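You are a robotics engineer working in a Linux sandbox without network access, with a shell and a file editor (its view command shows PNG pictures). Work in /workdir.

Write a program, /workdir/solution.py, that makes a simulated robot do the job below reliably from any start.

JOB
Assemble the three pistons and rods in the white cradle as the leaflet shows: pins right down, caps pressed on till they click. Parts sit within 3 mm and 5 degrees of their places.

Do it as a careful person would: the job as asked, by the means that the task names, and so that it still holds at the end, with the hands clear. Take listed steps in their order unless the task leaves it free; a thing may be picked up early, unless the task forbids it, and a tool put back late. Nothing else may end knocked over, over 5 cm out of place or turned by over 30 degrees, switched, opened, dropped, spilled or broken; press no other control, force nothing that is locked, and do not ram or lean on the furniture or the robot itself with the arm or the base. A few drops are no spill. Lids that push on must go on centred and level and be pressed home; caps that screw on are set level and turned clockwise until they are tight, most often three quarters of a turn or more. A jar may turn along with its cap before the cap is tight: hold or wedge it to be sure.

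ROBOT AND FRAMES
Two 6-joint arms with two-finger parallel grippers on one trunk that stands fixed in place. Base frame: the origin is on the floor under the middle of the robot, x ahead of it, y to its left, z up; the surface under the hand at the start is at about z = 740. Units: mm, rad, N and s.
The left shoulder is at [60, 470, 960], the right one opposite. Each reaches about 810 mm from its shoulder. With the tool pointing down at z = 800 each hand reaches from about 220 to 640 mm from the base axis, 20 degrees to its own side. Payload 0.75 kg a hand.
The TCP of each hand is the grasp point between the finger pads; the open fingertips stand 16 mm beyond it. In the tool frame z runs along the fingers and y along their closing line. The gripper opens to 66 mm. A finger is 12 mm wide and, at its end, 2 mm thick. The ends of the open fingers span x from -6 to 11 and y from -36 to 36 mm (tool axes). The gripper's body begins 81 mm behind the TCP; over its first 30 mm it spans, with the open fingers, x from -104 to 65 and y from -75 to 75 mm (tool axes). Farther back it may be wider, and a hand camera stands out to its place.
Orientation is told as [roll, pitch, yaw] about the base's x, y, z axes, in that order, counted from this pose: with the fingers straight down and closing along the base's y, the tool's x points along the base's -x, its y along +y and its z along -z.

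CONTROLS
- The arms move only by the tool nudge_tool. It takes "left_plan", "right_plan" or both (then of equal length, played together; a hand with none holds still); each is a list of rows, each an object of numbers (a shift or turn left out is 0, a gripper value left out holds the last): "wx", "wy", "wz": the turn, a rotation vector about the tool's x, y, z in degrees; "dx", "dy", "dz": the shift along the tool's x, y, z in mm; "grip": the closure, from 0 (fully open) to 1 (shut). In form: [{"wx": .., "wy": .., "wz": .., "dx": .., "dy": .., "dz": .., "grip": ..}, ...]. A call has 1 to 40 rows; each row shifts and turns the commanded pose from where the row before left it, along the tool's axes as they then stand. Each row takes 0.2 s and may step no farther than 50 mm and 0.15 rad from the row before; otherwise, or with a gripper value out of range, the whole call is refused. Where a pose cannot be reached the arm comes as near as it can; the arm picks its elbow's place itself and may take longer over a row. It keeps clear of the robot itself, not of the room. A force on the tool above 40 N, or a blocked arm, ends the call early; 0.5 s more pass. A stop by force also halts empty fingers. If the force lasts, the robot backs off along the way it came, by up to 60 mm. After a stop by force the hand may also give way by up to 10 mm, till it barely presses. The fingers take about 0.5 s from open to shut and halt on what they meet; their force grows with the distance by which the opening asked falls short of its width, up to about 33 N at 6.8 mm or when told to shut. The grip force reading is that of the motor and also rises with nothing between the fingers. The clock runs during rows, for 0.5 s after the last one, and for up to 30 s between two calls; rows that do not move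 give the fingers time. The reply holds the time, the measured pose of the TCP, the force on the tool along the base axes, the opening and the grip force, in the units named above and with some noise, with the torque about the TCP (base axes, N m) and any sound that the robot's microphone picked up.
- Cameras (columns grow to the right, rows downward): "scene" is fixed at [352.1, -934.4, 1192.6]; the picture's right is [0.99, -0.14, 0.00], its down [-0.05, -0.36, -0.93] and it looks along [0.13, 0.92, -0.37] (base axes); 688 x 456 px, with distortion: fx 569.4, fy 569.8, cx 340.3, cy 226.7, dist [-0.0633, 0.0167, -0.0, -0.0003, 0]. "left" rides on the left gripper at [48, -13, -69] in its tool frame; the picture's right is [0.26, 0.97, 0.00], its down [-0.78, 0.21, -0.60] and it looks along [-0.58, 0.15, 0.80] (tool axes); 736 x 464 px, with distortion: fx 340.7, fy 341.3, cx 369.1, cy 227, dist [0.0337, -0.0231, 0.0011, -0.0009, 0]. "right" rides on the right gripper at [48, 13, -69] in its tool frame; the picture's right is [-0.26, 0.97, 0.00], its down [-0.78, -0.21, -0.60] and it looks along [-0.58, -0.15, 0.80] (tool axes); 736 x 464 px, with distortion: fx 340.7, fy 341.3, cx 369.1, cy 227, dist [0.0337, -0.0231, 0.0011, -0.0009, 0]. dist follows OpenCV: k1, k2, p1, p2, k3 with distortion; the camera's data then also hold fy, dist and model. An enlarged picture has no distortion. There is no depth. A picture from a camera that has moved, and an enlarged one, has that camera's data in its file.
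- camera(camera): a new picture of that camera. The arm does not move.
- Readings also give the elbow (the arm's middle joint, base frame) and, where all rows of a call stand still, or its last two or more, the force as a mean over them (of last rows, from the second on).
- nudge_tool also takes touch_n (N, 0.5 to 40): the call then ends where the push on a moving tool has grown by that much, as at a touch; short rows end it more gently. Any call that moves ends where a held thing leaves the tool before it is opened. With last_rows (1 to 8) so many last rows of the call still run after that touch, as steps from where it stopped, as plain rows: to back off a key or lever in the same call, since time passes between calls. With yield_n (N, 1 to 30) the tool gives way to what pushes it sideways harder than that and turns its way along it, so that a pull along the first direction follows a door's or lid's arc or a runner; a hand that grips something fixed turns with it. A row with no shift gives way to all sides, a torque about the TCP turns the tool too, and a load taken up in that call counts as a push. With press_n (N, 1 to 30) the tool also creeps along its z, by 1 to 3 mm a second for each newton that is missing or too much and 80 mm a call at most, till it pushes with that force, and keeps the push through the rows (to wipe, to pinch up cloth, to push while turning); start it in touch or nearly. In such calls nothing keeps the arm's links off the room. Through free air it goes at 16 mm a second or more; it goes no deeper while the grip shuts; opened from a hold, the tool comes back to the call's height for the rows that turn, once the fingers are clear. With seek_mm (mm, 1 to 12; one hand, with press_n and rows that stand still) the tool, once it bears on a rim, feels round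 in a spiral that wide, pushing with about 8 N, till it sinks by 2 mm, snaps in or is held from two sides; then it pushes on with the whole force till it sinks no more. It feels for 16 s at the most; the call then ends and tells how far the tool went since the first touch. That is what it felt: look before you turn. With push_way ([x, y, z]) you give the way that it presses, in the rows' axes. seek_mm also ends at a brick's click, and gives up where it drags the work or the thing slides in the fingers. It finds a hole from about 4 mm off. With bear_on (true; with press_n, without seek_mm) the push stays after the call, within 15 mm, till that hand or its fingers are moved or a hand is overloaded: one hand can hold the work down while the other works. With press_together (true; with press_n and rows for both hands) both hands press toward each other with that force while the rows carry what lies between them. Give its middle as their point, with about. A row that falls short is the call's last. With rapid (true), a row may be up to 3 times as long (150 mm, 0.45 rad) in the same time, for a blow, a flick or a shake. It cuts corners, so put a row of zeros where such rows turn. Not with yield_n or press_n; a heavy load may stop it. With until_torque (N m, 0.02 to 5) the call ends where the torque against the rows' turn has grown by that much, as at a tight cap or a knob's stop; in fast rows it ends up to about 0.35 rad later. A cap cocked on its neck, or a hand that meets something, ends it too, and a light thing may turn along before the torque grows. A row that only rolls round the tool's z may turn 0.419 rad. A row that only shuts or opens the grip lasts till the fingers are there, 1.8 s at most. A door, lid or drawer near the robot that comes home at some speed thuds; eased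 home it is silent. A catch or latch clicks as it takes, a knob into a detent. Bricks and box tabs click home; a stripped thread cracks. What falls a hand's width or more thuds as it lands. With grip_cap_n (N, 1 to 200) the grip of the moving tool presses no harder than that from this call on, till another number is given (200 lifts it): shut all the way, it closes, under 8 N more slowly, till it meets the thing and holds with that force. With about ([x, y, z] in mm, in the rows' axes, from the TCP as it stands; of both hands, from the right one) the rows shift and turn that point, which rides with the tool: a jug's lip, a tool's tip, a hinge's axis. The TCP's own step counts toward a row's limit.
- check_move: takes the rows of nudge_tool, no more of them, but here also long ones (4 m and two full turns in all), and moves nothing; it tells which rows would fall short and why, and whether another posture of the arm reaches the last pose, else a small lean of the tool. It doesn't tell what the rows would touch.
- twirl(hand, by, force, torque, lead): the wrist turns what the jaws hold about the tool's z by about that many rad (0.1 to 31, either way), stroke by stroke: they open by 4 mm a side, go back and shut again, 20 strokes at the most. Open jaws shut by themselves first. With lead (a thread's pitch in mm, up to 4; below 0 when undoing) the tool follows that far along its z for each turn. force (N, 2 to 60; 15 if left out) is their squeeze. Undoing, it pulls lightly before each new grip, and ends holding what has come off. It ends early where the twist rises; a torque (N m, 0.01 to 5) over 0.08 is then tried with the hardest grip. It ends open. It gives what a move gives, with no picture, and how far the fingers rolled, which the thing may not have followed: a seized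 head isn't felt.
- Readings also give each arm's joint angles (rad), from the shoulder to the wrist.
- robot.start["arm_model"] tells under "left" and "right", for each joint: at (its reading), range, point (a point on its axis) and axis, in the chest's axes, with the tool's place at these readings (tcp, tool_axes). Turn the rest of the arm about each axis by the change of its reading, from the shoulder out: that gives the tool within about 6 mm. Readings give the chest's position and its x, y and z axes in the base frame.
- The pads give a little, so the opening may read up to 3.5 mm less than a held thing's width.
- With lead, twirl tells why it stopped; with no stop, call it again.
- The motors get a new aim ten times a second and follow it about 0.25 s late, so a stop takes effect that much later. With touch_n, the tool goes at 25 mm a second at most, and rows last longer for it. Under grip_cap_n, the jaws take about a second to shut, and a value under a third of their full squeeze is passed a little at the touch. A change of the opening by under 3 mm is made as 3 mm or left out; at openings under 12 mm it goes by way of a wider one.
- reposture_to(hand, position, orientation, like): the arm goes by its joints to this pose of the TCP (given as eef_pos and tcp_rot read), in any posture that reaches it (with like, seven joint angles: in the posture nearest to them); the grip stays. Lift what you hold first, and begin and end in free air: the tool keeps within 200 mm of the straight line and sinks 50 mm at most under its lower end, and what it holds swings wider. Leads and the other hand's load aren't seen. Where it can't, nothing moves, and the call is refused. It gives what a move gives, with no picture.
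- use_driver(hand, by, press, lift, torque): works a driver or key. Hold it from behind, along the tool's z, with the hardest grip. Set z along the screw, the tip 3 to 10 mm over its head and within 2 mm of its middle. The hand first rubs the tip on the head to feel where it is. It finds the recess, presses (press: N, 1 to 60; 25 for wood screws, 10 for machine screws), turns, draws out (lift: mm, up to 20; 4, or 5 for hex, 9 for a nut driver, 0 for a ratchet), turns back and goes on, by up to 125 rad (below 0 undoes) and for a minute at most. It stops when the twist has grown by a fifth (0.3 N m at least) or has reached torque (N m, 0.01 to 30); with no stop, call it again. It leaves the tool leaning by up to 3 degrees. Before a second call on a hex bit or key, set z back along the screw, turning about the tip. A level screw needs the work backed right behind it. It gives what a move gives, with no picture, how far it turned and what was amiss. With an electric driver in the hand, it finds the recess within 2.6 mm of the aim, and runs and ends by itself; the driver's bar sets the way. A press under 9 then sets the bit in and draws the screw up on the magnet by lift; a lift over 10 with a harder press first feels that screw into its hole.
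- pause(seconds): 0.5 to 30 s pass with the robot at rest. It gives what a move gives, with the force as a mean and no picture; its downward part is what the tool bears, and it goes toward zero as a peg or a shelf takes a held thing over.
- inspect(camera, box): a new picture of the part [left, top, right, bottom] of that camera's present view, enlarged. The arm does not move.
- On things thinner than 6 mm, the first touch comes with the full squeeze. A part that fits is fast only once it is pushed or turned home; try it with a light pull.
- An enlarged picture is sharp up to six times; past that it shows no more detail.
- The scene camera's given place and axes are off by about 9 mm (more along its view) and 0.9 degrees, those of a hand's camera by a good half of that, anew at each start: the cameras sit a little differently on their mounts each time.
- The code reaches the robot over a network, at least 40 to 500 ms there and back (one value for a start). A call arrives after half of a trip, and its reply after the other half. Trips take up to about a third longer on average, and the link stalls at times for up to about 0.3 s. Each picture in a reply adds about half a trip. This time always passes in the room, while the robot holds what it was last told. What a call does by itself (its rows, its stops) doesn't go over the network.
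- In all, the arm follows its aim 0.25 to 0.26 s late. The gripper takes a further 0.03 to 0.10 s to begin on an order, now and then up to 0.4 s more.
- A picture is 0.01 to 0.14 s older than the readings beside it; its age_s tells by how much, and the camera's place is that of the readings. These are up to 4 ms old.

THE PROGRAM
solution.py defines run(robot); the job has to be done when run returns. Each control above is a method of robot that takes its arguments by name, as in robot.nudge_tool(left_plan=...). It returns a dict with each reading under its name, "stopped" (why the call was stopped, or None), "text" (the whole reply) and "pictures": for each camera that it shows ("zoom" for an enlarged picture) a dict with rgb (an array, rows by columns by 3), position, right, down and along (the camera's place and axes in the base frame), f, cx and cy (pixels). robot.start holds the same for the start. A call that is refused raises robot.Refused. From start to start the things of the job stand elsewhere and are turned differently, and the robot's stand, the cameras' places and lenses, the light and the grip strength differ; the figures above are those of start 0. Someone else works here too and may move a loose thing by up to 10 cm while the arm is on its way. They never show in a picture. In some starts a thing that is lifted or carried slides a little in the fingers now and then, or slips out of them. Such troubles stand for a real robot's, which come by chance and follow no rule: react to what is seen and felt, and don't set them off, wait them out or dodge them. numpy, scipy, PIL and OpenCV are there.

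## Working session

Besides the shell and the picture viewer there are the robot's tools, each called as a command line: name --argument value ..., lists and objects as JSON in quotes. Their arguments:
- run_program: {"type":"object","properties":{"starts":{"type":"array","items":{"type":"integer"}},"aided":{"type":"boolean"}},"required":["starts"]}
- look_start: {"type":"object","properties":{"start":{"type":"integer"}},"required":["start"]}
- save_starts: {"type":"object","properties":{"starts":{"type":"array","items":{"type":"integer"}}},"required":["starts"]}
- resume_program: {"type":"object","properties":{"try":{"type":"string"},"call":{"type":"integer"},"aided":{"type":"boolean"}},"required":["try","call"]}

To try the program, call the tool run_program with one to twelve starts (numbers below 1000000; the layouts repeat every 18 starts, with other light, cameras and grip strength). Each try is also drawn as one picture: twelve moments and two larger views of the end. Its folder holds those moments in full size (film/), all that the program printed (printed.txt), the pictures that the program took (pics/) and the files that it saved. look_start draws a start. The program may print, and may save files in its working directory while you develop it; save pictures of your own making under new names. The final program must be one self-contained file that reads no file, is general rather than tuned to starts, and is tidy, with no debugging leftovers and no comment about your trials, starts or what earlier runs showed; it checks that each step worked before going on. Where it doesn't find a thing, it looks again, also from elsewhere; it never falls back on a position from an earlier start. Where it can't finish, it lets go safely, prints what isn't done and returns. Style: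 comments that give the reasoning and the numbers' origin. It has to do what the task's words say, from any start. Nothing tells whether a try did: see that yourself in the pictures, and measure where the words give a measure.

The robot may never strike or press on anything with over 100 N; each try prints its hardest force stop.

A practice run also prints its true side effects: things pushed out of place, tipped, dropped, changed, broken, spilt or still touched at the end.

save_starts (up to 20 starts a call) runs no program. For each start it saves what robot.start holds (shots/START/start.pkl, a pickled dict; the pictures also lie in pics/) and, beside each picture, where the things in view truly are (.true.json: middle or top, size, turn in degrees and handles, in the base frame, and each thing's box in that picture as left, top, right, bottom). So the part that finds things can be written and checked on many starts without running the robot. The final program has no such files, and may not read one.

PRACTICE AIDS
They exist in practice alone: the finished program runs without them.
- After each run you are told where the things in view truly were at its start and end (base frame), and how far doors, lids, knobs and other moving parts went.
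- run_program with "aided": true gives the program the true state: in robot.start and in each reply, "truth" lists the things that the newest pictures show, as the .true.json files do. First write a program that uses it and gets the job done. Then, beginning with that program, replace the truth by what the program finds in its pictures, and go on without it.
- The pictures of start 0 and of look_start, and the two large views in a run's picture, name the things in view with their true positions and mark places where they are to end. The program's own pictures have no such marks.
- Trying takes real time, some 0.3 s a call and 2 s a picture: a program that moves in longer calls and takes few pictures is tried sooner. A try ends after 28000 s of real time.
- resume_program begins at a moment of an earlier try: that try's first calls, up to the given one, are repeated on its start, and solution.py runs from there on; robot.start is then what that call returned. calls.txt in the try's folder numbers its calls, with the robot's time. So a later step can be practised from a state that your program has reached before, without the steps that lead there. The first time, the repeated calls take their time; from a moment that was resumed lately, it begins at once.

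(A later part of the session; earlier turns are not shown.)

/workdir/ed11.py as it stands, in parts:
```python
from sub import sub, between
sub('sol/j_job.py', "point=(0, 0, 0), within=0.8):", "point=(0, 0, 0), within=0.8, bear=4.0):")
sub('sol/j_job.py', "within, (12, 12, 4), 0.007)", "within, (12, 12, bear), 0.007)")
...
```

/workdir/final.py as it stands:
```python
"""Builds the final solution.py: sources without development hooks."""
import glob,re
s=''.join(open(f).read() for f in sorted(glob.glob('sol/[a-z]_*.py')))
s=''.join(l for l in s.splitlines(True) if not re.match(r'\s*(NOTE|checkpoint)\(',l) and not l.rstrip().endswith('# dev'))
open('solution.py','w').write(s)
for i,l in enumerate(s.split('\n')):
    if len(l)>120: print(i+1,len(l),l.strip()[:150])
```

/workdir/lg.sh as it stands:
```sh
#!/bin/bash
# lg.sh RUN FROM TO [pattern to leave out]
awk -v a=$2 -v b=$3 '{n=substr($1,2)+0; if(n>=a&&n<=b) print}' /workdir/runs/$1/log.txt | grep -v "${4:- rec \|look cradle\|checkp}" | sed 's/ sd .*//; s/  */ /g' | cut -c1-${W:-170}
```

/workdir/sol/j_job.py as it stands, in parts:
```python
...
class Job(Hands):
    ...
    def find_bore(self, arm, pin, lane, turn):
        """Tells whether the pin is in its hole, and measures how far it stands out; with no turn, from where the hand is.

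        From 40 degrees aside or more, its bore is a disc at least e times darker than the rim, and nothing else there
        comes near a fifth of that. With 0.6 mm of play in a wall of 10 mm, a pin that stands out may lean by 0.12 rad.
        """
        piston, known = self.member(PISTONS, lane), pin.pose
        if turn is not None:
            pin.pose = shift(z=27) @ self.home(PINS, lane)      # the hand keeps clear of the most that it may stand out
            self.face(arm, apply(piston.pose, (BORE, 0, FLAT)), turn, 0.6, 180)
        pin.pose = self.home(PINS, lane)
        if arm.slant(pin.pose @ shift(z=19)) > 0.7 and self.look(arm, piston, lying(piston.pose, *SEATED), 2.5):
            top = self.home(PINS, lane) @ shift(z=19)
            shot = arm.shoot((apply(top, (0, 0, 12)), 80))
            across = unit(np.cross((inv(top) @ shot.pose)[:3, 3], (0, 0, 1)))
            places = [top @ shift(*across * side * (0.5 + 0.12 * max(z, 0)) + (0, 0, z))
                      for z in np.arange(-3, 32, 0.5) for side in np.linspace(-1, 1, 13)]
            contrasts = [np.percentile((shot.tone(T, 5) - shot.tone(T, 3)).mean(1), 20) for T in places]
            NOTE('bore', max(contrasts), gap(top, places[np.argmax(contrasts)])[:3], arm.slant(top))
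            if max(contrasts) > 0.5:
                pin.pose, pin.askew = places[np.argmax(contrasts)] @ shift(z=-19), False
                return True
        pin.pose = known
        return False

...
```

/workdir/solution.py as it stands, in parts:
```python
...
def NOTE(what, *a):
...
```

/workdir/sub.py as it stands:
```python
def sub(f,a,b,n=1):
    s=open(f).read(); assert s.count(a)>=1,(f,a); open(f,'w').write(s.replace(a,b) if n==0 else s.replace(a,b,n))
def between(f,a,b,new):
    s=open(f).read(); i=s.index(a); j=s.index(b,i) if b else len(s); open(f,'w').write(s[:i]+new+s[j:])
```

run_program --starts '[178,179,180,181,182,183,184,185,186,187,188,189]'

```text
start 178: the program ran to its end; ended at 1316 s after 1008 calls; force stops 0; side effects: none; picture: runs/062_start178/film.png
truly, at the start (base frame, mm): piston middle [618.0, 361.0, 779.0], turned -90.0 degrees; connecting rod middle [669.0, -225.0, 748.0], turned -82.0 degrees; gudgeon pin middle [485.0, 298.0, 763.0], turned -90.0 degrees; piston middle [619.0, 271.0, 779.0], turned -90.0 degrees; connecting rod middle [593.0, -321.0, 748.0], turned -90.0 degrees; gudgeon pin middle [485.0, 250.0, 763.0], turned -90.0 degrees; piston middle [620.0, 181.0, 779.0], turned -90.0 degrees; connecting rod middle [637.0, -424.0, 748.0], turned -95.0 degrees; gudgeon pin middle [486.0, 202.0, 763.0], turned -90.0 degrees; big-end cap middle [343.0, -103.0, 748.0], turned -122.0 degrees; big-end cap middle [402.0, -197.0, 748.0], turned -113.0 degrees; big-end cap middle [477.0, -424.0, 748.0], turned -107.0 degrees
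truly, at the end (base frame, mm): piston middle [643.0, -119.0, 779.0], turned -90.0 degrees; connecting rod middle [581.0, 61.0, 778.0], turned -89.0 degrees; gudgeon pin middle [639.0, -30.0, 780.0], turned 2.0 degrees; piston middle [642.0, 63.0, 779.0], turned -90.0 degrees; connecting rod middle [582.0, -119.0, 778.0], turned -90.0 degrees; gudgeon pin middle [639.0, -119.0, 780.0], turned 171.0 degrees; piston middle [642.0, -29.0, 779.0], turned -90.0 degrees; connecting rod middle [581.0, -29.0, 778.0], turned -91.0 degrees; gudgeon pin middle [638.0, 63.0, 780.0], turned -128.0 degrees; big-end cap middle [522.0, 60.0, 779.0], turned -89.0 degrees; big-end cap middle [523.0, -118.0, 779.0], turned -90.0 degrees; big-end cap middle [522.0, -28.0, 779.0], turned -91.0 degrees
DONE
[1008] 1932 102 ['308 the fingers did not close on the rod as ', '315 the rod is not where it was', '647 the held thing left the tool; the comman', '918 the held thing left the tool; the comman']

start 179: the program ran to its end; ended at 1454 s after 1033 calls; force stops 0; side effects: none; picture: runs/062_start179/film.png
truly, at the start (base frame, mm): piston middle [608.0, 348.0, 779.0], turned -90.0 degrees; connecting rod middle [641.0, -241.0, 748.0], turned -71.0 degrees; gudgeon pin middle [474.0, 287.0, 763.0], turned -90.0 degrees; piston middle [608.0, 258.0, 779.0], turned -90.0 degrees; connecting rod middle [594.0, -349.0, 748.0], turned -84.0 degrees; gudgeon pin middle [474.0, 239.0, 763.0], turned -90.0 degrees; piston middle [608.0, 168.0, 779.0], turned -90.0 degrees; connecting rod middle [692.0, -456.0, 748.0], turned -79.0 degrees; gudgeon pin middle [474.0, 191.0, 763.0], turned -90.0 degrees; big-end cap middle [388.0, -219.0, 748.0], turned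 -63.0 degrees; big-end cap middle [462.0, -297.0, 748.0], turned -117.0 degrees; big-end cap middle [387.0, -373.0, 748.0], turned -81.0 degrees
truly, at the end (base frame, mm): piston middle [629.0, -132.0, 779.0], turned -90.0 degrees; connecting rod middle [568.0, 48.0, 778.0], turned -90.0 degrees; gudgeon pin middle [625.0, -41.0, 780.0], turned -79.0 degrees; piston middle [629.0, 49.0, 779.0], turned -90.0 degrees; connecting rod middle [568.0, -131.0, 778.0], turned -91.0 degrees; gudgeon pin middle [625.0, -132.0, 780.0], turned -41.0 degrees; piston middle [629.0, -41.0, 779.0], turned -90.0 degrees; connecting rod middle [568.0, -40.0, 778.0], turned -90.0 degrees; gudgeon pin middle [625.0, 49.0, 780.0], turned -130.0 degrees; big-end cap middle [509.0, 48.0, 779.0], turned -90.0 degrees; big-end cap middle [509.0, -131.0, 779.0], turned -91.0 degrees; big-end cap middle [509.0, -41.0, 779.0], turned -90.0 degrees
DONE
[1033] 2033 80 ['251 the held thing left the tool; the comman', '629 the held thing left the tool; the comman']

start 180: the program ran to its end; ended at 1333 s after 926 calls; force stops 0; side effects: none; picture: runs/062_start180/film.png
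truly, at the start (base frame, mm): piston middle [571.0, 422.0, 779.0], turned -83.0 degrees; connecting rod middle [641.0, -169.0, 748.0], turned -83.0 degrees; gudgeon pin middle [445.0, 344.0, 763.0], turned -83.0 degrees; piston middle [582.0, 332.0, 779.0], turned -83.0 degrees; connecting rod middle [696.0, -252.0, 748.0], turned -97.0 degrees; gudgeon pin middle [451.0, 296.0, 763.0], turned -83.0 degrees; piston middle [593.0, 243.0, 779.0], turned -83.0 degrees; connecting rod middle [640.0, -375.0, 748.0], turned -62.0 degrees; gudgeon pin middle [457.0, 249.0, 763.0], turned -83.0 degrees; big-end cap middle [388.0, -166.0, 748.0], turned -94.0 degrees; big-end cap middle [579.0, -249.0, 748.0], turned -90.0 degrees; big-end cap middle [518.0, -374.0, 748.0], turned -107.0 degrees
truly, at the end (base frame, mm): piston middle [650.0, -51.0, 779.0], turned -83.0 degrees; connecting rod middle [567.0, 118.0, 778.0], turned -83.0 degrees; gudgeon pin middle [635.0, 37.0, 780.0], turned -162.0 degrees; piston middle [628.0, 126.0, 779.0], turned -83.0 degrees; connecting rod middle [589.0, -59.0, 778.0], turned -82.0 degrees; gudgeon pin middle [646.0, -52.0, 780.0], turned 174.0 degrees; piston middle [639.0, 38.0, 779.0], turned -83.0 degrees; connecting rod middle [578.0, 30.0, 779.0], turned -82.0 degrees; gudgeon pin middle [624.0, 125.0, 780.0], turned 9.0 degrees; big-end cap middle [509.0, 111.0, 779.0], turned -83.0 degrees; big-end cap middle [531.0, -68.0, 779.0], turned -82.0 degrees; big-end cap middle [520.0, 22.0, 779.0], turned -82.0 degrees
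DONE
[926] 1890 62 []

start 181: the program ran to its end; ended at 1242 s after 1027 calls; force stops 0; side effects: none; picture: runs/062_start181/film.png
truly, at the start (base frame, mm): piston middle [609.0, 351.0, 779.0], turned -89.0 degrees; connecting rod middle [645.0, -235.0, 748.0], turned -85.0 degrees; gudgeon pin middle [476.0, 285.0, 763.0], turned -89.0 degrees; piston middle [611.0, 261.0, 779.0], turned -89.0 degrees; connecting rod middle [597.0, -333.0, 748.0], turned -97.0 degrees; gudgeon pin middle [478.0, 237.0, 763.0], turned -89.0 degrees; piston middle [613.0, 171.0, 779.0], turned -89.0 degrees; connecting rod middle [584.0, -414.0, 748.0], turned -89.0 degrees; gudgeon pin middle [479.0, 189.0, 763.0], turned -89.0 degrees; big-end cap middle [453.0, -233.0, 748.0], turned -110.0 degrees; big-end cap middle [529.0, -245.0, 748.0], turned -100.0 degrees; big-end cap middle [374.0, -412.0, 748.0], turned -72.0 degrees
truly, at the end (base frame, mm): piston middle [642.0, -128.0, 779.0], turned -89.0 degrees; connecting rod middle [576.0, 50.0, 778.0], turned -88.0 degrees; gudgeon pin middle [636.0, -39.0, 780.0], turned 41.0 degrees; piston middle [637.0, 52.0, 779.0], turned -89.0 degrees; connecting rod middle [581.0, -129.0, 778.0], turned -89.0 degrees; gudgeon pin middle [638.0, -128.0, 780.0], turned 36.0 degrees; piston middle [640.0, -39.0, 779.0], turned -89.0 degrees; connecting rod middle [579.0, -40.0, 778.0], turned -89.0 degrees; gudgeon pin middle [634.0, 52.0, 780.0], turned -145.0 degrees; big-end cap middle [517.0, 47.0, 779.0], turned -88.0 degrees; big-end cap middle [522.0, -131.0, 779.0], turned -89.0 degrees; big-end cap middle [520.0, -41.0, 779.0], turned -89.0 degrees
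DONE
[1027] 1814 79 ['113 the held thing left the tool; the comman', '736 the cap has slid in the fingers']

start 182: the program ran to its end; ended at 1313 s after 960 calls; force stops 0; side effects: none; picture: runs/062_start182/film.png
truly, at the start (base frame, mm): piston middle [603.0, 352.0, 779.0], turned -88.0 degrees; connecting rod middle [605.0, -254.0, 748.0], turned -88.0 degrees; gudgeon pin middle [472.0, 286.0, 763.0], turned -88.0 degrees; piston middle [607.0, 262.0, 779.0], turned -88.0 degrees; connecting rod middle [659.0, -333.0, 748.0], turned -79.0 degrees; gudgeon pin middle [473.0, 238.0, 763.0], turned -88.0 degrees; piston middle [610.0, 172.0, 779.0], turned -88.0 degrees; connecting rod middle [696.0, -438.0, 748.0], turned -106.0 degrees; gudgeon pin middle [475.0, 190.0, 763.0], turned -88.0 degrees; big-end cap middle [430.0, -273.0, 748.0], turned -82.0 degrees; big-end cap middle [376.0, -311.0, 748.0], turned -72.0 degrees; big-end cap middle [546.0, -431.0, 748.0], turned -92.0 degrees
truly, at the end (base frame, mm): piston middle [641.0, -126.0, 779.0], turned -88.0 degrees; connecting rod middle [574.0, 50.0, 778.0], turned -88.0 degrees; gudgeon pin middle [634.0, -36.0, 780.0], turned 171.0 degrees; piston middle [635.0, 52.0, 779.0], turned -88.0 degrees; connecting rod middle [580.0, -128.0, 778.0], turned -88.0 degrees; gudgeon pin middle [637.0, -126.0, 780.0], turned -32.0 degrees; piston middle [638.0, -36.0, 779.0], turned -88.0 degrees; connecting rod middle [577.0, -39.0, 778.0], turned -88.0 degrees; gudgeon pin middle [631.0, 53.0, 780.0], turned -122.0 degrees; big-end cap middle [515.0, 48.0, 779.0], turned -88.0 degrees; big-end cap middle [521.0, -130.0, 779.0], turned -88.0 degrees; big-end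 cap middle [518.0, -41.0, 779.0], turned -88.0 degrees
DONE
[960] 1869 57 ['151 the piston sits too badly in the fingers']

start 183: the program ran to its end; ended at 1418 s after 910 calls; force stops 0; side effects: none; picture: runs/062_start183/film.png
truly, at the start (base frame, mm): piston middle [580.0, 373.0, 779.0], turned -86.0 degrees; connecting rod middle [625.0, -225.0, 748.0], turned -92.0 degrees; gudgeon pin middle [452.0, 301.0, 763.0], turned -86.0 degrees; piston middle [587.0, 283.0, 779.0], turned -86.0 degrees; connecting rod middle [678.0, -309.0, 748.0], turned -85.0 degrees; gudgeon pin middle [455.0, 253.0, 763.0], turned -86.0 degrees; piston middle [594.0, 193.0, 779.0], turned -86.0 degrees; connecting rod middle [671.0, -435.0, 748.0], turned -83.0 degrees; gudgeon pin middle [459.0, 205.0, 763.0], turned -86.0 degrees; big-end cap middle [474.0, -212.0, 748.0], turned -97.0 degrees; big-end cap middle [411.0, -297.0, 748.0], turned -93.0 degrees; big-end cap middle [531.0, -323.0, 748.0], turned -67.0 degrees
truly, at the end (base frame, mm): piston middle [638.0, -104.0, 779.0], turned -86.0 degrees; connecting rod middle [564.0, 70.0, 778.0], turned -85.0 degrees; gudgeon pin middle [628.0, -14.0, 780.0], turned -50.0 degrees; piston middle [624.0, 76.0, 779.0], turned -86.0 degrees; connecting rod middle [577.0, -108.0, 778.0], turned -86.0 degrees; gudgeon pin middle [635.0, -105.0, 780.0], turned 149.0 degrees; piston middle [631.0, -13.0, 779.0], turned -86.0 degrees; connecting rod middle [570.0, -18.0, 778.0], turned -85.0 degrees; gudgeon pin middle [621.0, 76.0, 780.0], turned -141.0 degrees; big-end cap middle [505.0, 65.0, 779.0], turned -85.0 degrees; big-end cap middle [519.0, -113.0, 779.0], turned -86.0 degrees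; big-end cap middle [512.0, -23.0, 779.0], turned -85.0 degrees
DONE
[910] 1966 52 []

start 184: the program ran to its end; ended at 1136 s after 922 calls; force stops 0; side effects: none; picture: runs/062_start184/film.png
truly, at the start (base frame, mm): piston middle [594.0, 374.0, 779.0], turned -85.0 degrees; connecting rod middle [689.0, -226.0, 748.0], turned -84.0 degrees; gudgeon pin middle [465.0, 301.0, 763.0], turned -85.0 degrees; piston middle [601.0, 284.0, 779.0], turned -85.0 degrees; connecting rod middle [634.0, -317.0, 748.0], turned -90.0 degrees; gudgeon pin middle [469.0, 253.0, 763.0], turned -85.0 degrees; piston middle [609.0, 194.0, 779.0], turned -85.0 degrees; connecting rod middle [665.0, -447.0, 748.0], turned -89.0 degrees; gudgeon pin middle [473.0, 205.0, 763.0], turned -85.0 degrees; big-end cap middle [400.0, -168.0, 748.0], turned -108.0 degrees; big-end cap middle [515.0, -319.0, 748.0], turned -51.0 degrees; big-end cap middle [459.0, -318.0, 748.0], turned -83.0 degrees
truly, at the end (base frame, mm): piston middle [655.0, -103.0, 779.0], turned -85.0 degrees; connecting rod middle [579.0, 70.0, 778.0], turned -85.0 degrees; gudgeon pin middle [644.0, -13.0, 780.0], turned -51.0 degrees; piston middle [640.0, 75.0, 779.0], turned -85.0 degrees; connecting rod middle [594.0, -108.0, 778.0], turned -86.0 degrees; gudgeon pin middle [652.0, -104.0, 780.0], turned -74.0 degrees; piston middle [647.0, -12.0, 779.0], turned -85.0 degrees; connecting rod middle [586.0, -17.0, 778.0], turned -85.0 degrees; gudgeon pin middle [636.0, 75.0, 780.0], turned -143.0 degrees; big-end cap middle [520.0, 65.0, 779.0], turned -85.0 degrees; big-end cap middle [528.0, -22.0, 779.0], turned -85.0 degrees; big-end cap middle [535.0, -112.0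, 779.0], turned -86.0 degrees
DONE
[922] 1705 83 ['651 the fingers did not close on the cap as ', '662 the cap is not where it was']

start 185: the program ran to its end; ended at 1294 s after 970 calls; force stops 0; side effects: none; picture: runs/062_start185/film.png
truly, at the start (base frame, mm): piston middle [596.0, 362.0, 779.0], turned -88.0 degrees; connecting rod middle [596.0, -248.0, 748.0], turned -83.0 degrees; gudgeon pin middle [464.0, 294.0, 763.0], turned -88.0 degrees; piston middle [599.0, 272.0, 779.0], turned -88.0 degrees; connecting rod middle [643.0, -334.0, 748.0], turned -85.0 degrees; gudgeon pin middle [466.0, 246.0, 763.0], turned -88.0 degrees; piston middle [603.0, 182.0, 779.0], turned -88.0 degrees; connecting rod middle [664.0, -430.0, 748.0], turned -81.0 degrees; gudgeon pin middle [468.0, 198.0, 763.0], turned -88.0 degrees; big-end cap middle [392.0, -117.0, 748.0], turned -100.0 degrees; big-end cap middle [524.0, -364.0, 748.0], turned -89.0 degrees; big-end cap middle [393.0, -335.0, 748.0], turned -73.0 degrees
truly, at the end (base frame, mm): piston middle [636.0, -116.0, 779.0], turned -88.0 degrees; connecting rod middle [567.0, 60.0, 778.0], turned -88.0 degrees; gudgeon pin middle [628.0, -27.0, 780.0], turned 166.0 degrees; piston middle [629.0, 62.0, 779.0], turned -88.0 degrees; connecting rod middle [575.0, -119.0, 778.0], turned -87.0 degrees; gudgeon pin middle [632.0, -116.0, 780.0], turned -78.0 degrees; piston middle [632.0, -27.0, 779.0], turned -88.0 degrees; connecting rod middle [571.0, -29.0, 778.0], turned -88.0 degrees; gudgeon pin middle [625.0, 62.0, 780.0], turned 5.0 degrees; big-end cap middle [508.0, 58.0, 779.0], turned -88.0 degrees; big-end cap middle [512.0, -31.0, 779.0], turned -88.0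 degrees; big-end cap middle [516.0, -121.0, 779.0], turned -87.0 degrees
DONE
[970] 1883 71 ['864 the cap is not where it was']

start 186: the program ran to its end; ended at 1398 s after 1004 calls; force stops 0; side effects: none; picture: runs/062_start186/film.png
truly, at the start (base frame, mm): piston middle [576.0, 402.0, 779.0], turned -84.0 degrees; connecting rod middle [643.0, -179.0, 748.0], turned -81.0 degrees; gudgeon pin middle [450.0, 326.0, 763.0], turned -84.0 degrees; piston middle [586.0, 312.0, 779.0], turned -84.0 degrees; connecting rod middle [676.0, -282.0, 748.0], turned -79.0 degrees; gudgeon pin middle [455.0, 278.0, 763.0], turned -84.0 degrees; piston middle [595.0, 223.0, 779.0], turned -84.0 degrees; connecting rod middle [698.0, -376.0, 748.0], turned -82.0 degrees; gudgeon pin middle [460.0, 230.0, 763.0], turned -84.0 degrees; big-end cap middle [440.0, -172.0, 748.0], turned -56.0 degrees; big-end cap middle [504.0, -207.0, 748.0], turned -63.0 degrees; big-end cap middle [397.0, -329.0, 748.0], turned -44.0 degrees
truly, at the end (base frame, mm): piston middle [647.0, -73.0, 779.0], turned -84.0 degrees; connecting rod middle [568.0, 98.0, 778.0], turned -84.0 degrees; gudgeon pin middle [635.0, 15.0, 780.0], turned -174.0 degrees; piston middle [629.0, 104.0, 779.0], turned -84.0 degrees; connecting rod middle [587.0, -80.0, 778.0], turned -85.0 degrees; gudgeon pin middle [644.0, -74.0, 780.0], turned 175.0 degrees; piston middle [638.0, 15.0, 779.0], turned -84.0 degrees; connecting rod middle [577.0, 10.0, 778.0], turned -85.0 degrees; gudgeon pin middle [625.0, 104.0, 780.0], turned -137.0 degrees; big-end cap middle [509.0, 93.0, 779.0], turned -84.0 degrees; big-end cap middle [528.0, -85.0, 779.0], turned -85.0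 degrees; big-end cap middle [519.0, 4.0, 779.0], turned -85.0 degrees
DONE
[1004] 1969 100 ['106 the held thing left the tool; the comman', '341 the held thing left the tool; the comman', '916 the held thing left the tool; the comman']

start 187: the program ran to its end; ended at 1187 s after 968 calls; force stops 0; side effects: none; picture: runs/062_start187/film.png
truly, at the start (base frame, mm): piston middle [579.0, 385.0, 779.0], turned -86.0 degrees; connecting rod middle [602.0, -220.0, 748.0], turned -83.0 degrees; gudgeon pin middle [451.0, 313.0, 763.0], turned -86.0 degrees; piston middle [586.0, 295.0, 779.0], turned -86.0 degrees; connecting rod middle [606.0, -307.0, 748.0], turned -77.0 degrees; gudgeon pin middle [454.0, 265.0, 763.0], turned -86.0 degrees; piston middle [593.0, 206.0, 779.0], turned -86.0 degrees; connecting rod middle [602.0, -438.0, 748.0], turned -112.0 degrees; gudgeon pin middle [458.0, 217.0, 763.0], turned -86.0 degrees; big-end cap middle [373.0, -192.0, 748.0], turned -90.0 degrees; big-end cap middle [485.0, -303.0, 748.0], turned -95.0 degrees; big-end cap middle [407.0, -377.0, 748.0], turned -48.0 degrees
truly, at the end (base frame, mm): piston middle [636.0, -91.0, 779.0], turned -86.0 degrees; connecting rod middle [562.0, 82.0, 778.0], turned -85.0 degrees; gudgeon pin middle [626.0, -2.0, 780.0], turned -174.0 degrees; piston middle [623.0, 87.0, 779.0], turned -86.0 degrees; connecting rod middle [576.0, -96.0, 779.0], turned -86.0 degrees; gudgeon pin middle [633.0, -91.0, 780.0], turned -75.0 degrees; piston middle [630.0, -2.0, 779.0], turned -86.0 degrees; connecting rod middle [569.0, -6.0, 778.0], turned -86.0 degrees; gudgeon pin middle [619.0, 87.0, 780.0], turned 23.0 degrees; big-end cap middle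 [503.0, 78.0, 779.0], turned -85.0 degrees; big-end cap middle [517.0, -100.0, 779.0], turned -86.0 degrees; big-end cap middle [510.0, -10.0, 779.0], turned -86.0 degrees
DONE
[968] 1768 76 ['276 the fingers did not close on the rod as ', '283 the rod is not where it was']

start 188: the program ran to its end; ended at 1430 s after 1026 calls; force stops 0; side effects: none; picture: runs/062_start188/film.png
truly, at the start (base frame, mm): piston middle [603.0, 362.0, 779.0], turned -87.0 degrees; connecting rod middle [692.0, -227.0, 748.0], turned -79.0 degrees; gudgeon pin middle [472.0, 293.0, 763.0], turned -87.0 degrees; piston middle [607.0, 272.0, 779.0], turned -87.0 degrees; connecting rod middle [624.0, -326.0, 748.0], turned -95.0 degrees; gudgeon pin middle [475.0, 245.0, 763.0], turned -87.0 degrees; piston middle [612.0, 182.0, 779.0], turned -87.0 degrees; connecting rod middle [648.0, -444.0, 748.0], turned -94.0 degrees; gudgeon pin middle [477.0, 197.0, 763.0], turned -87.0 degrees; big-end cap middle [392.0, -126.0, 748.0], turned -50.0 degrees; big-end cap middle [488.0, -250.0, 748.0], turned -49.0 degrees; big-end cap middle [394.0, -352.0, 748.0], turned -55.0 degrees
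truly, at the end (base frame, mm): piston middle [648.0, -118.0, 779.0], turned -87.0 degrees; connecting rod middle [578.0, 59.0, 778.0], turned -87.0 degrees; gudgeon pin middle [640.0, -28.0, 780.0], turned -127.0 degrees; piston middle [639.0, 62.0, 779.0], turned -87.0 degrees; connecting rod middle [587.0, -120.0, 779.0], turned -88.0 degrees; gudgeon pin middle [645.0, -118.0, 780.0], turned 37.0 degrees; piston middle [644.0, -28.0, 779.0], turned -87.0 degrees; connecting rod middle [583.0, -30.0, 778.0], turned -88.0 degrees; gudgeon pin middle [636.0, 62.0, 780.0], turned -142.0 degrees; big-end cap middle [519.0, 56.0, 779.0], turned -87.0 degrees; big-end cap middle [528.0, -122.0, 779.0], turned -88.0 degrees; big-end cap middle [524.0, -32.0, 779.0], turned -88.0 degrees
DONE
[1026] 2005 49 ['181 the piston sits too badly in the fingers']

start 189: the program ran to its end; ended at 1186 s after 962 calls; force stops 0; side effects: none; picture: runs/062_start189/film.png
truly, at the start (base frame, mm): piston middle [566.0, 402.0, 779.0], turned -84.0 degrees; connecting rod middle [662.0, -183.0, 748.0], turned -69.0 degrees; gudgeon pin middle [440.0, 325.0, 763.0], turned -84.0 degrees; piston middle [576.0, 312.0, 779.0], turned -84.0 degrees; connecting rod middle [655.0, -287.0, 748.0], turned -82.0 degrees; gudgeon pin middle [445.0, 277.0, 763.0], turned -84.0 degrees; piston middle [586.0, 223.0, 779.0], turned -84.0 degrees; connecting rod middle [619.0, -420.0, 748.0], turned -85.0 degrees; gudgeon pin middle [451.0, 230.0, 763.0], turned -84.0 degrees; big-end cap middle [543.0, -232.0, 748.0], turned -85.0 degrees; big-end cap middle [414.0, -194.0, 748.0], turned -111.0 degrees; big-end cap middle [466.0, -374.0, 748.0], turned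 -117.0 degrees
truly, at the end (base frame, mm): piston middle [641.0, -73.0, 779.0], turned -84.0 degrees; connecting rod middle [560.0, 98.0, 778.0], turned -84.0 degrees; gudgeon pin middle [627.0, 15.0, 780.0], turned 22.0 degrees; piston middle [621.0, 105.0, 779.0], turned -84.0 degrees; connecting rod middle [580.0, -81.0, 778.0], turned -84.0 degrees; gudgeon pin middle [637.0, -74.0, 780.0], turned 175.0 degrees; piston middle [631.0, 16.0, 779.0], turned -84.0 degrees; connecting rod middle [570.0, 10.0, 778.0], turned -84.0 degrees; gudgeon pin middle [617.0, 105.0, 780.0], turned 15.0 degrees; big-end cap middle [522.0, -87.0, 779.0], turned -84.0 degrees; big-end cap middle [502.0, 92.0, 779.0], turned -84.0 degrees; big-end cap middle [512.0, 3.0, 779.0], turned -84.0 degrees
DONE
[962] 1828 62 []
```

```bash
cd /workdir && for a in "182 120 260" "188 150 300"; do set -- $a; ./lg.sh 062_start$1 $2 $3 "look\|creep\|feel\|at grasp\|shut\|press" | cut -c1-110 | head -22; echo; done
```

```text
[120] hold [12.6 -1.3 9.8] [-170.6 -43.2 -6.1]
[125] over [-0.2 0.09 12.22 -0.21 0.38 -0.04]
[130] down -1 [ 0.38 0.11 -0.06 -0.46 0.41 0.15]
[134] sits piston 0 [ 0.45 0.46 -0.36 -0.58 -0.01 0.02]
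[134] checkpoint piston0
[134] plan piston 1 0.55 left x 15 z 4 lean 48 roll 0 spun [-11.4 90. 47.9] [0. 0. 0.]
[151] hold [-1.1 -0.1 10.4] [-178.4 -51.9 -1.3]
[151] TROUBLE the piston sits too badly in the fingers
[157] lowered [ 0.86 -0.64 0.6 -0.12 0.1 0.08]
[160] plan piston 1 0.75 left x 12 z -4 lean 56 roll 0 [ 0.6 90. 41.7] [0. 0. 0.]
[175] hold [ 0.6 -0. 8.3] [-177.3 55.9 -178.5]
[179] hold [1.2 0.7 8.7] [-173.5 55.9 -174.7]
[186] over [ 0.39 0.28 11.95 -0.37 -0.11 0.03]
[198] down -1 [ 0.94 -1.79 0.8 -0.33 -0.53 -0.02]
[202] sits piston 1 [ 0.5 -0.6 -0.11 -0.06 0.12 -0.46]
[202] checkpoint piston1
[202] plan piston -1 0.59 left x 45 z -7 lean 16 roll 0 [-253.8 -0. 19.3] [ 0. -14.7 -0. ]
[217] hold [45.3 0.2 9.3] [ 179.8 16.4 -179.7]
[219] hold [45.3 0.1 9.3] [-179.2 16.6 179.9]
[224] lowered [ 0.21 0.37 0.35 -0.4 -0.1 -0.02]
[227] plan piston -1 0.94 right x 47 z -5 lean 40 roll 0 [ 0.6 -90. 37.7] [0. 0. 0.]
[242] hold [40.2 -0.1 9.8] [ 180. 39. -179.9]

[165] sits piston 0 [-0.16 -0.04 -0.07 -0.1 -0.15 0.5 ]
[165] checkpoint piston0
[165] plan piston 1 0.59 left x 15 z 4 lean 48 roll 0 spun [-11.4 90. 47.9] [0. 0. 0.]
[181] hold [-0. 0.1 10.7] [-179.1 -51.4 -1.4]
[181] TROUBLE the piston sits too badly in the fingers
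[187] lowered [-0.18 0.33 0.02 0.18 0.1 -0.07]
[190] plan piston 1 0.73 left x 36 z -3 lean 60 roll -7 [-11.4 90. 47.9] [0. 0. 0.]
[205] hold [25.2 0.2 7.1] [-169. 58.3 -171.4]
[209] hold [25.9 0.3 6.8] [-168.3 56.9 -171.2]
[220] lowered [ 1.08 -0.45 1.33 0.2 -0.03 0.08]
[224] sits piston 1 [-10.12 0.06 10.96 0.03 1.91 -2.06]
[224] pointer 0.6549573277108378 left [0. 0. 0.] [ 0. -48.7 -3.3]
[227] sits piston 1 [-10.38 0.22 11.1 -0.01 1.97 -2.2 ]
[247] sits piston 1 [-0.05 -0.92 0.16 0.09 -1.29 0.04]
[247] checkpoint piston1
[247] plan piston -1 0.56 left x 45 z -7 lean 20 roll -7 [-157.2 -0. 47.3] [ 0. -14.7 -0. ]
[263] hold [44.8 1.2 9.7] [-172.9 19.9 -177.6]
[266] hold [44.7 1.2 9.9] [-172.2 20.2 -177.3]
[273] lowered [ 0.2 -0.8 1.27 -0.37 -0.09 0.09]
[278] plan piston -1 0.96 right x 41 z 0 lean 40 roll 0 spun [ 0.6 -90. 37.7] [0. 0. 0.]
[296] hold [28. -0.2 9.9] [179.8 -40.1 0.1]
[299] hold [28. -0.1 10.1] [179. -40.1 0.6]
```

```bash
cd /workdir && python3 - <<'E'
from sub import *
f='sol/j_job.py'
sub(f,'''"""Tells whether the pin is in its hole, and measures how far it stands out; with no turn, from where the hand is.''','''"""Tells whether the pin is in its hole, and sees how far it stands out; with no turn, from where the hand is.''')
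E
python3 final.py && python3 -c "import solution" && grep -c "NOTE\|checkpoint\|pickle\|truth" solution.py; wc -l solution.py; cp solution.py final_v4.py; rm -rf sol_bak10; cp -r sol sol_bak10; md5sum solution.py; sed -n 1,9p solution.py
```

```text
0
2139 solution.py
1c117afa8cbd157db2077fb5be87f27e  solution.py
"""Assembles three pistons and rods in the white cradle, in the leaflet's order: pistons, rods, pins, caps.

The fits are about a millimetre wide, and the arms' readings are off by many times that. So each arm first calibrates
itself on the cradle, and everything is then measured by fitting shapes to the edges in the hand cameras' pictures:
before a grasp, in the fingers, over its place, and after it is let go. The next step is always chosen from where the
parts were last seen, so one that has slipped, fallen or been moved is found and taken up again.

Units are mm, rad and N. Poses are in the base frame unless it is said otherwise.
"""
```

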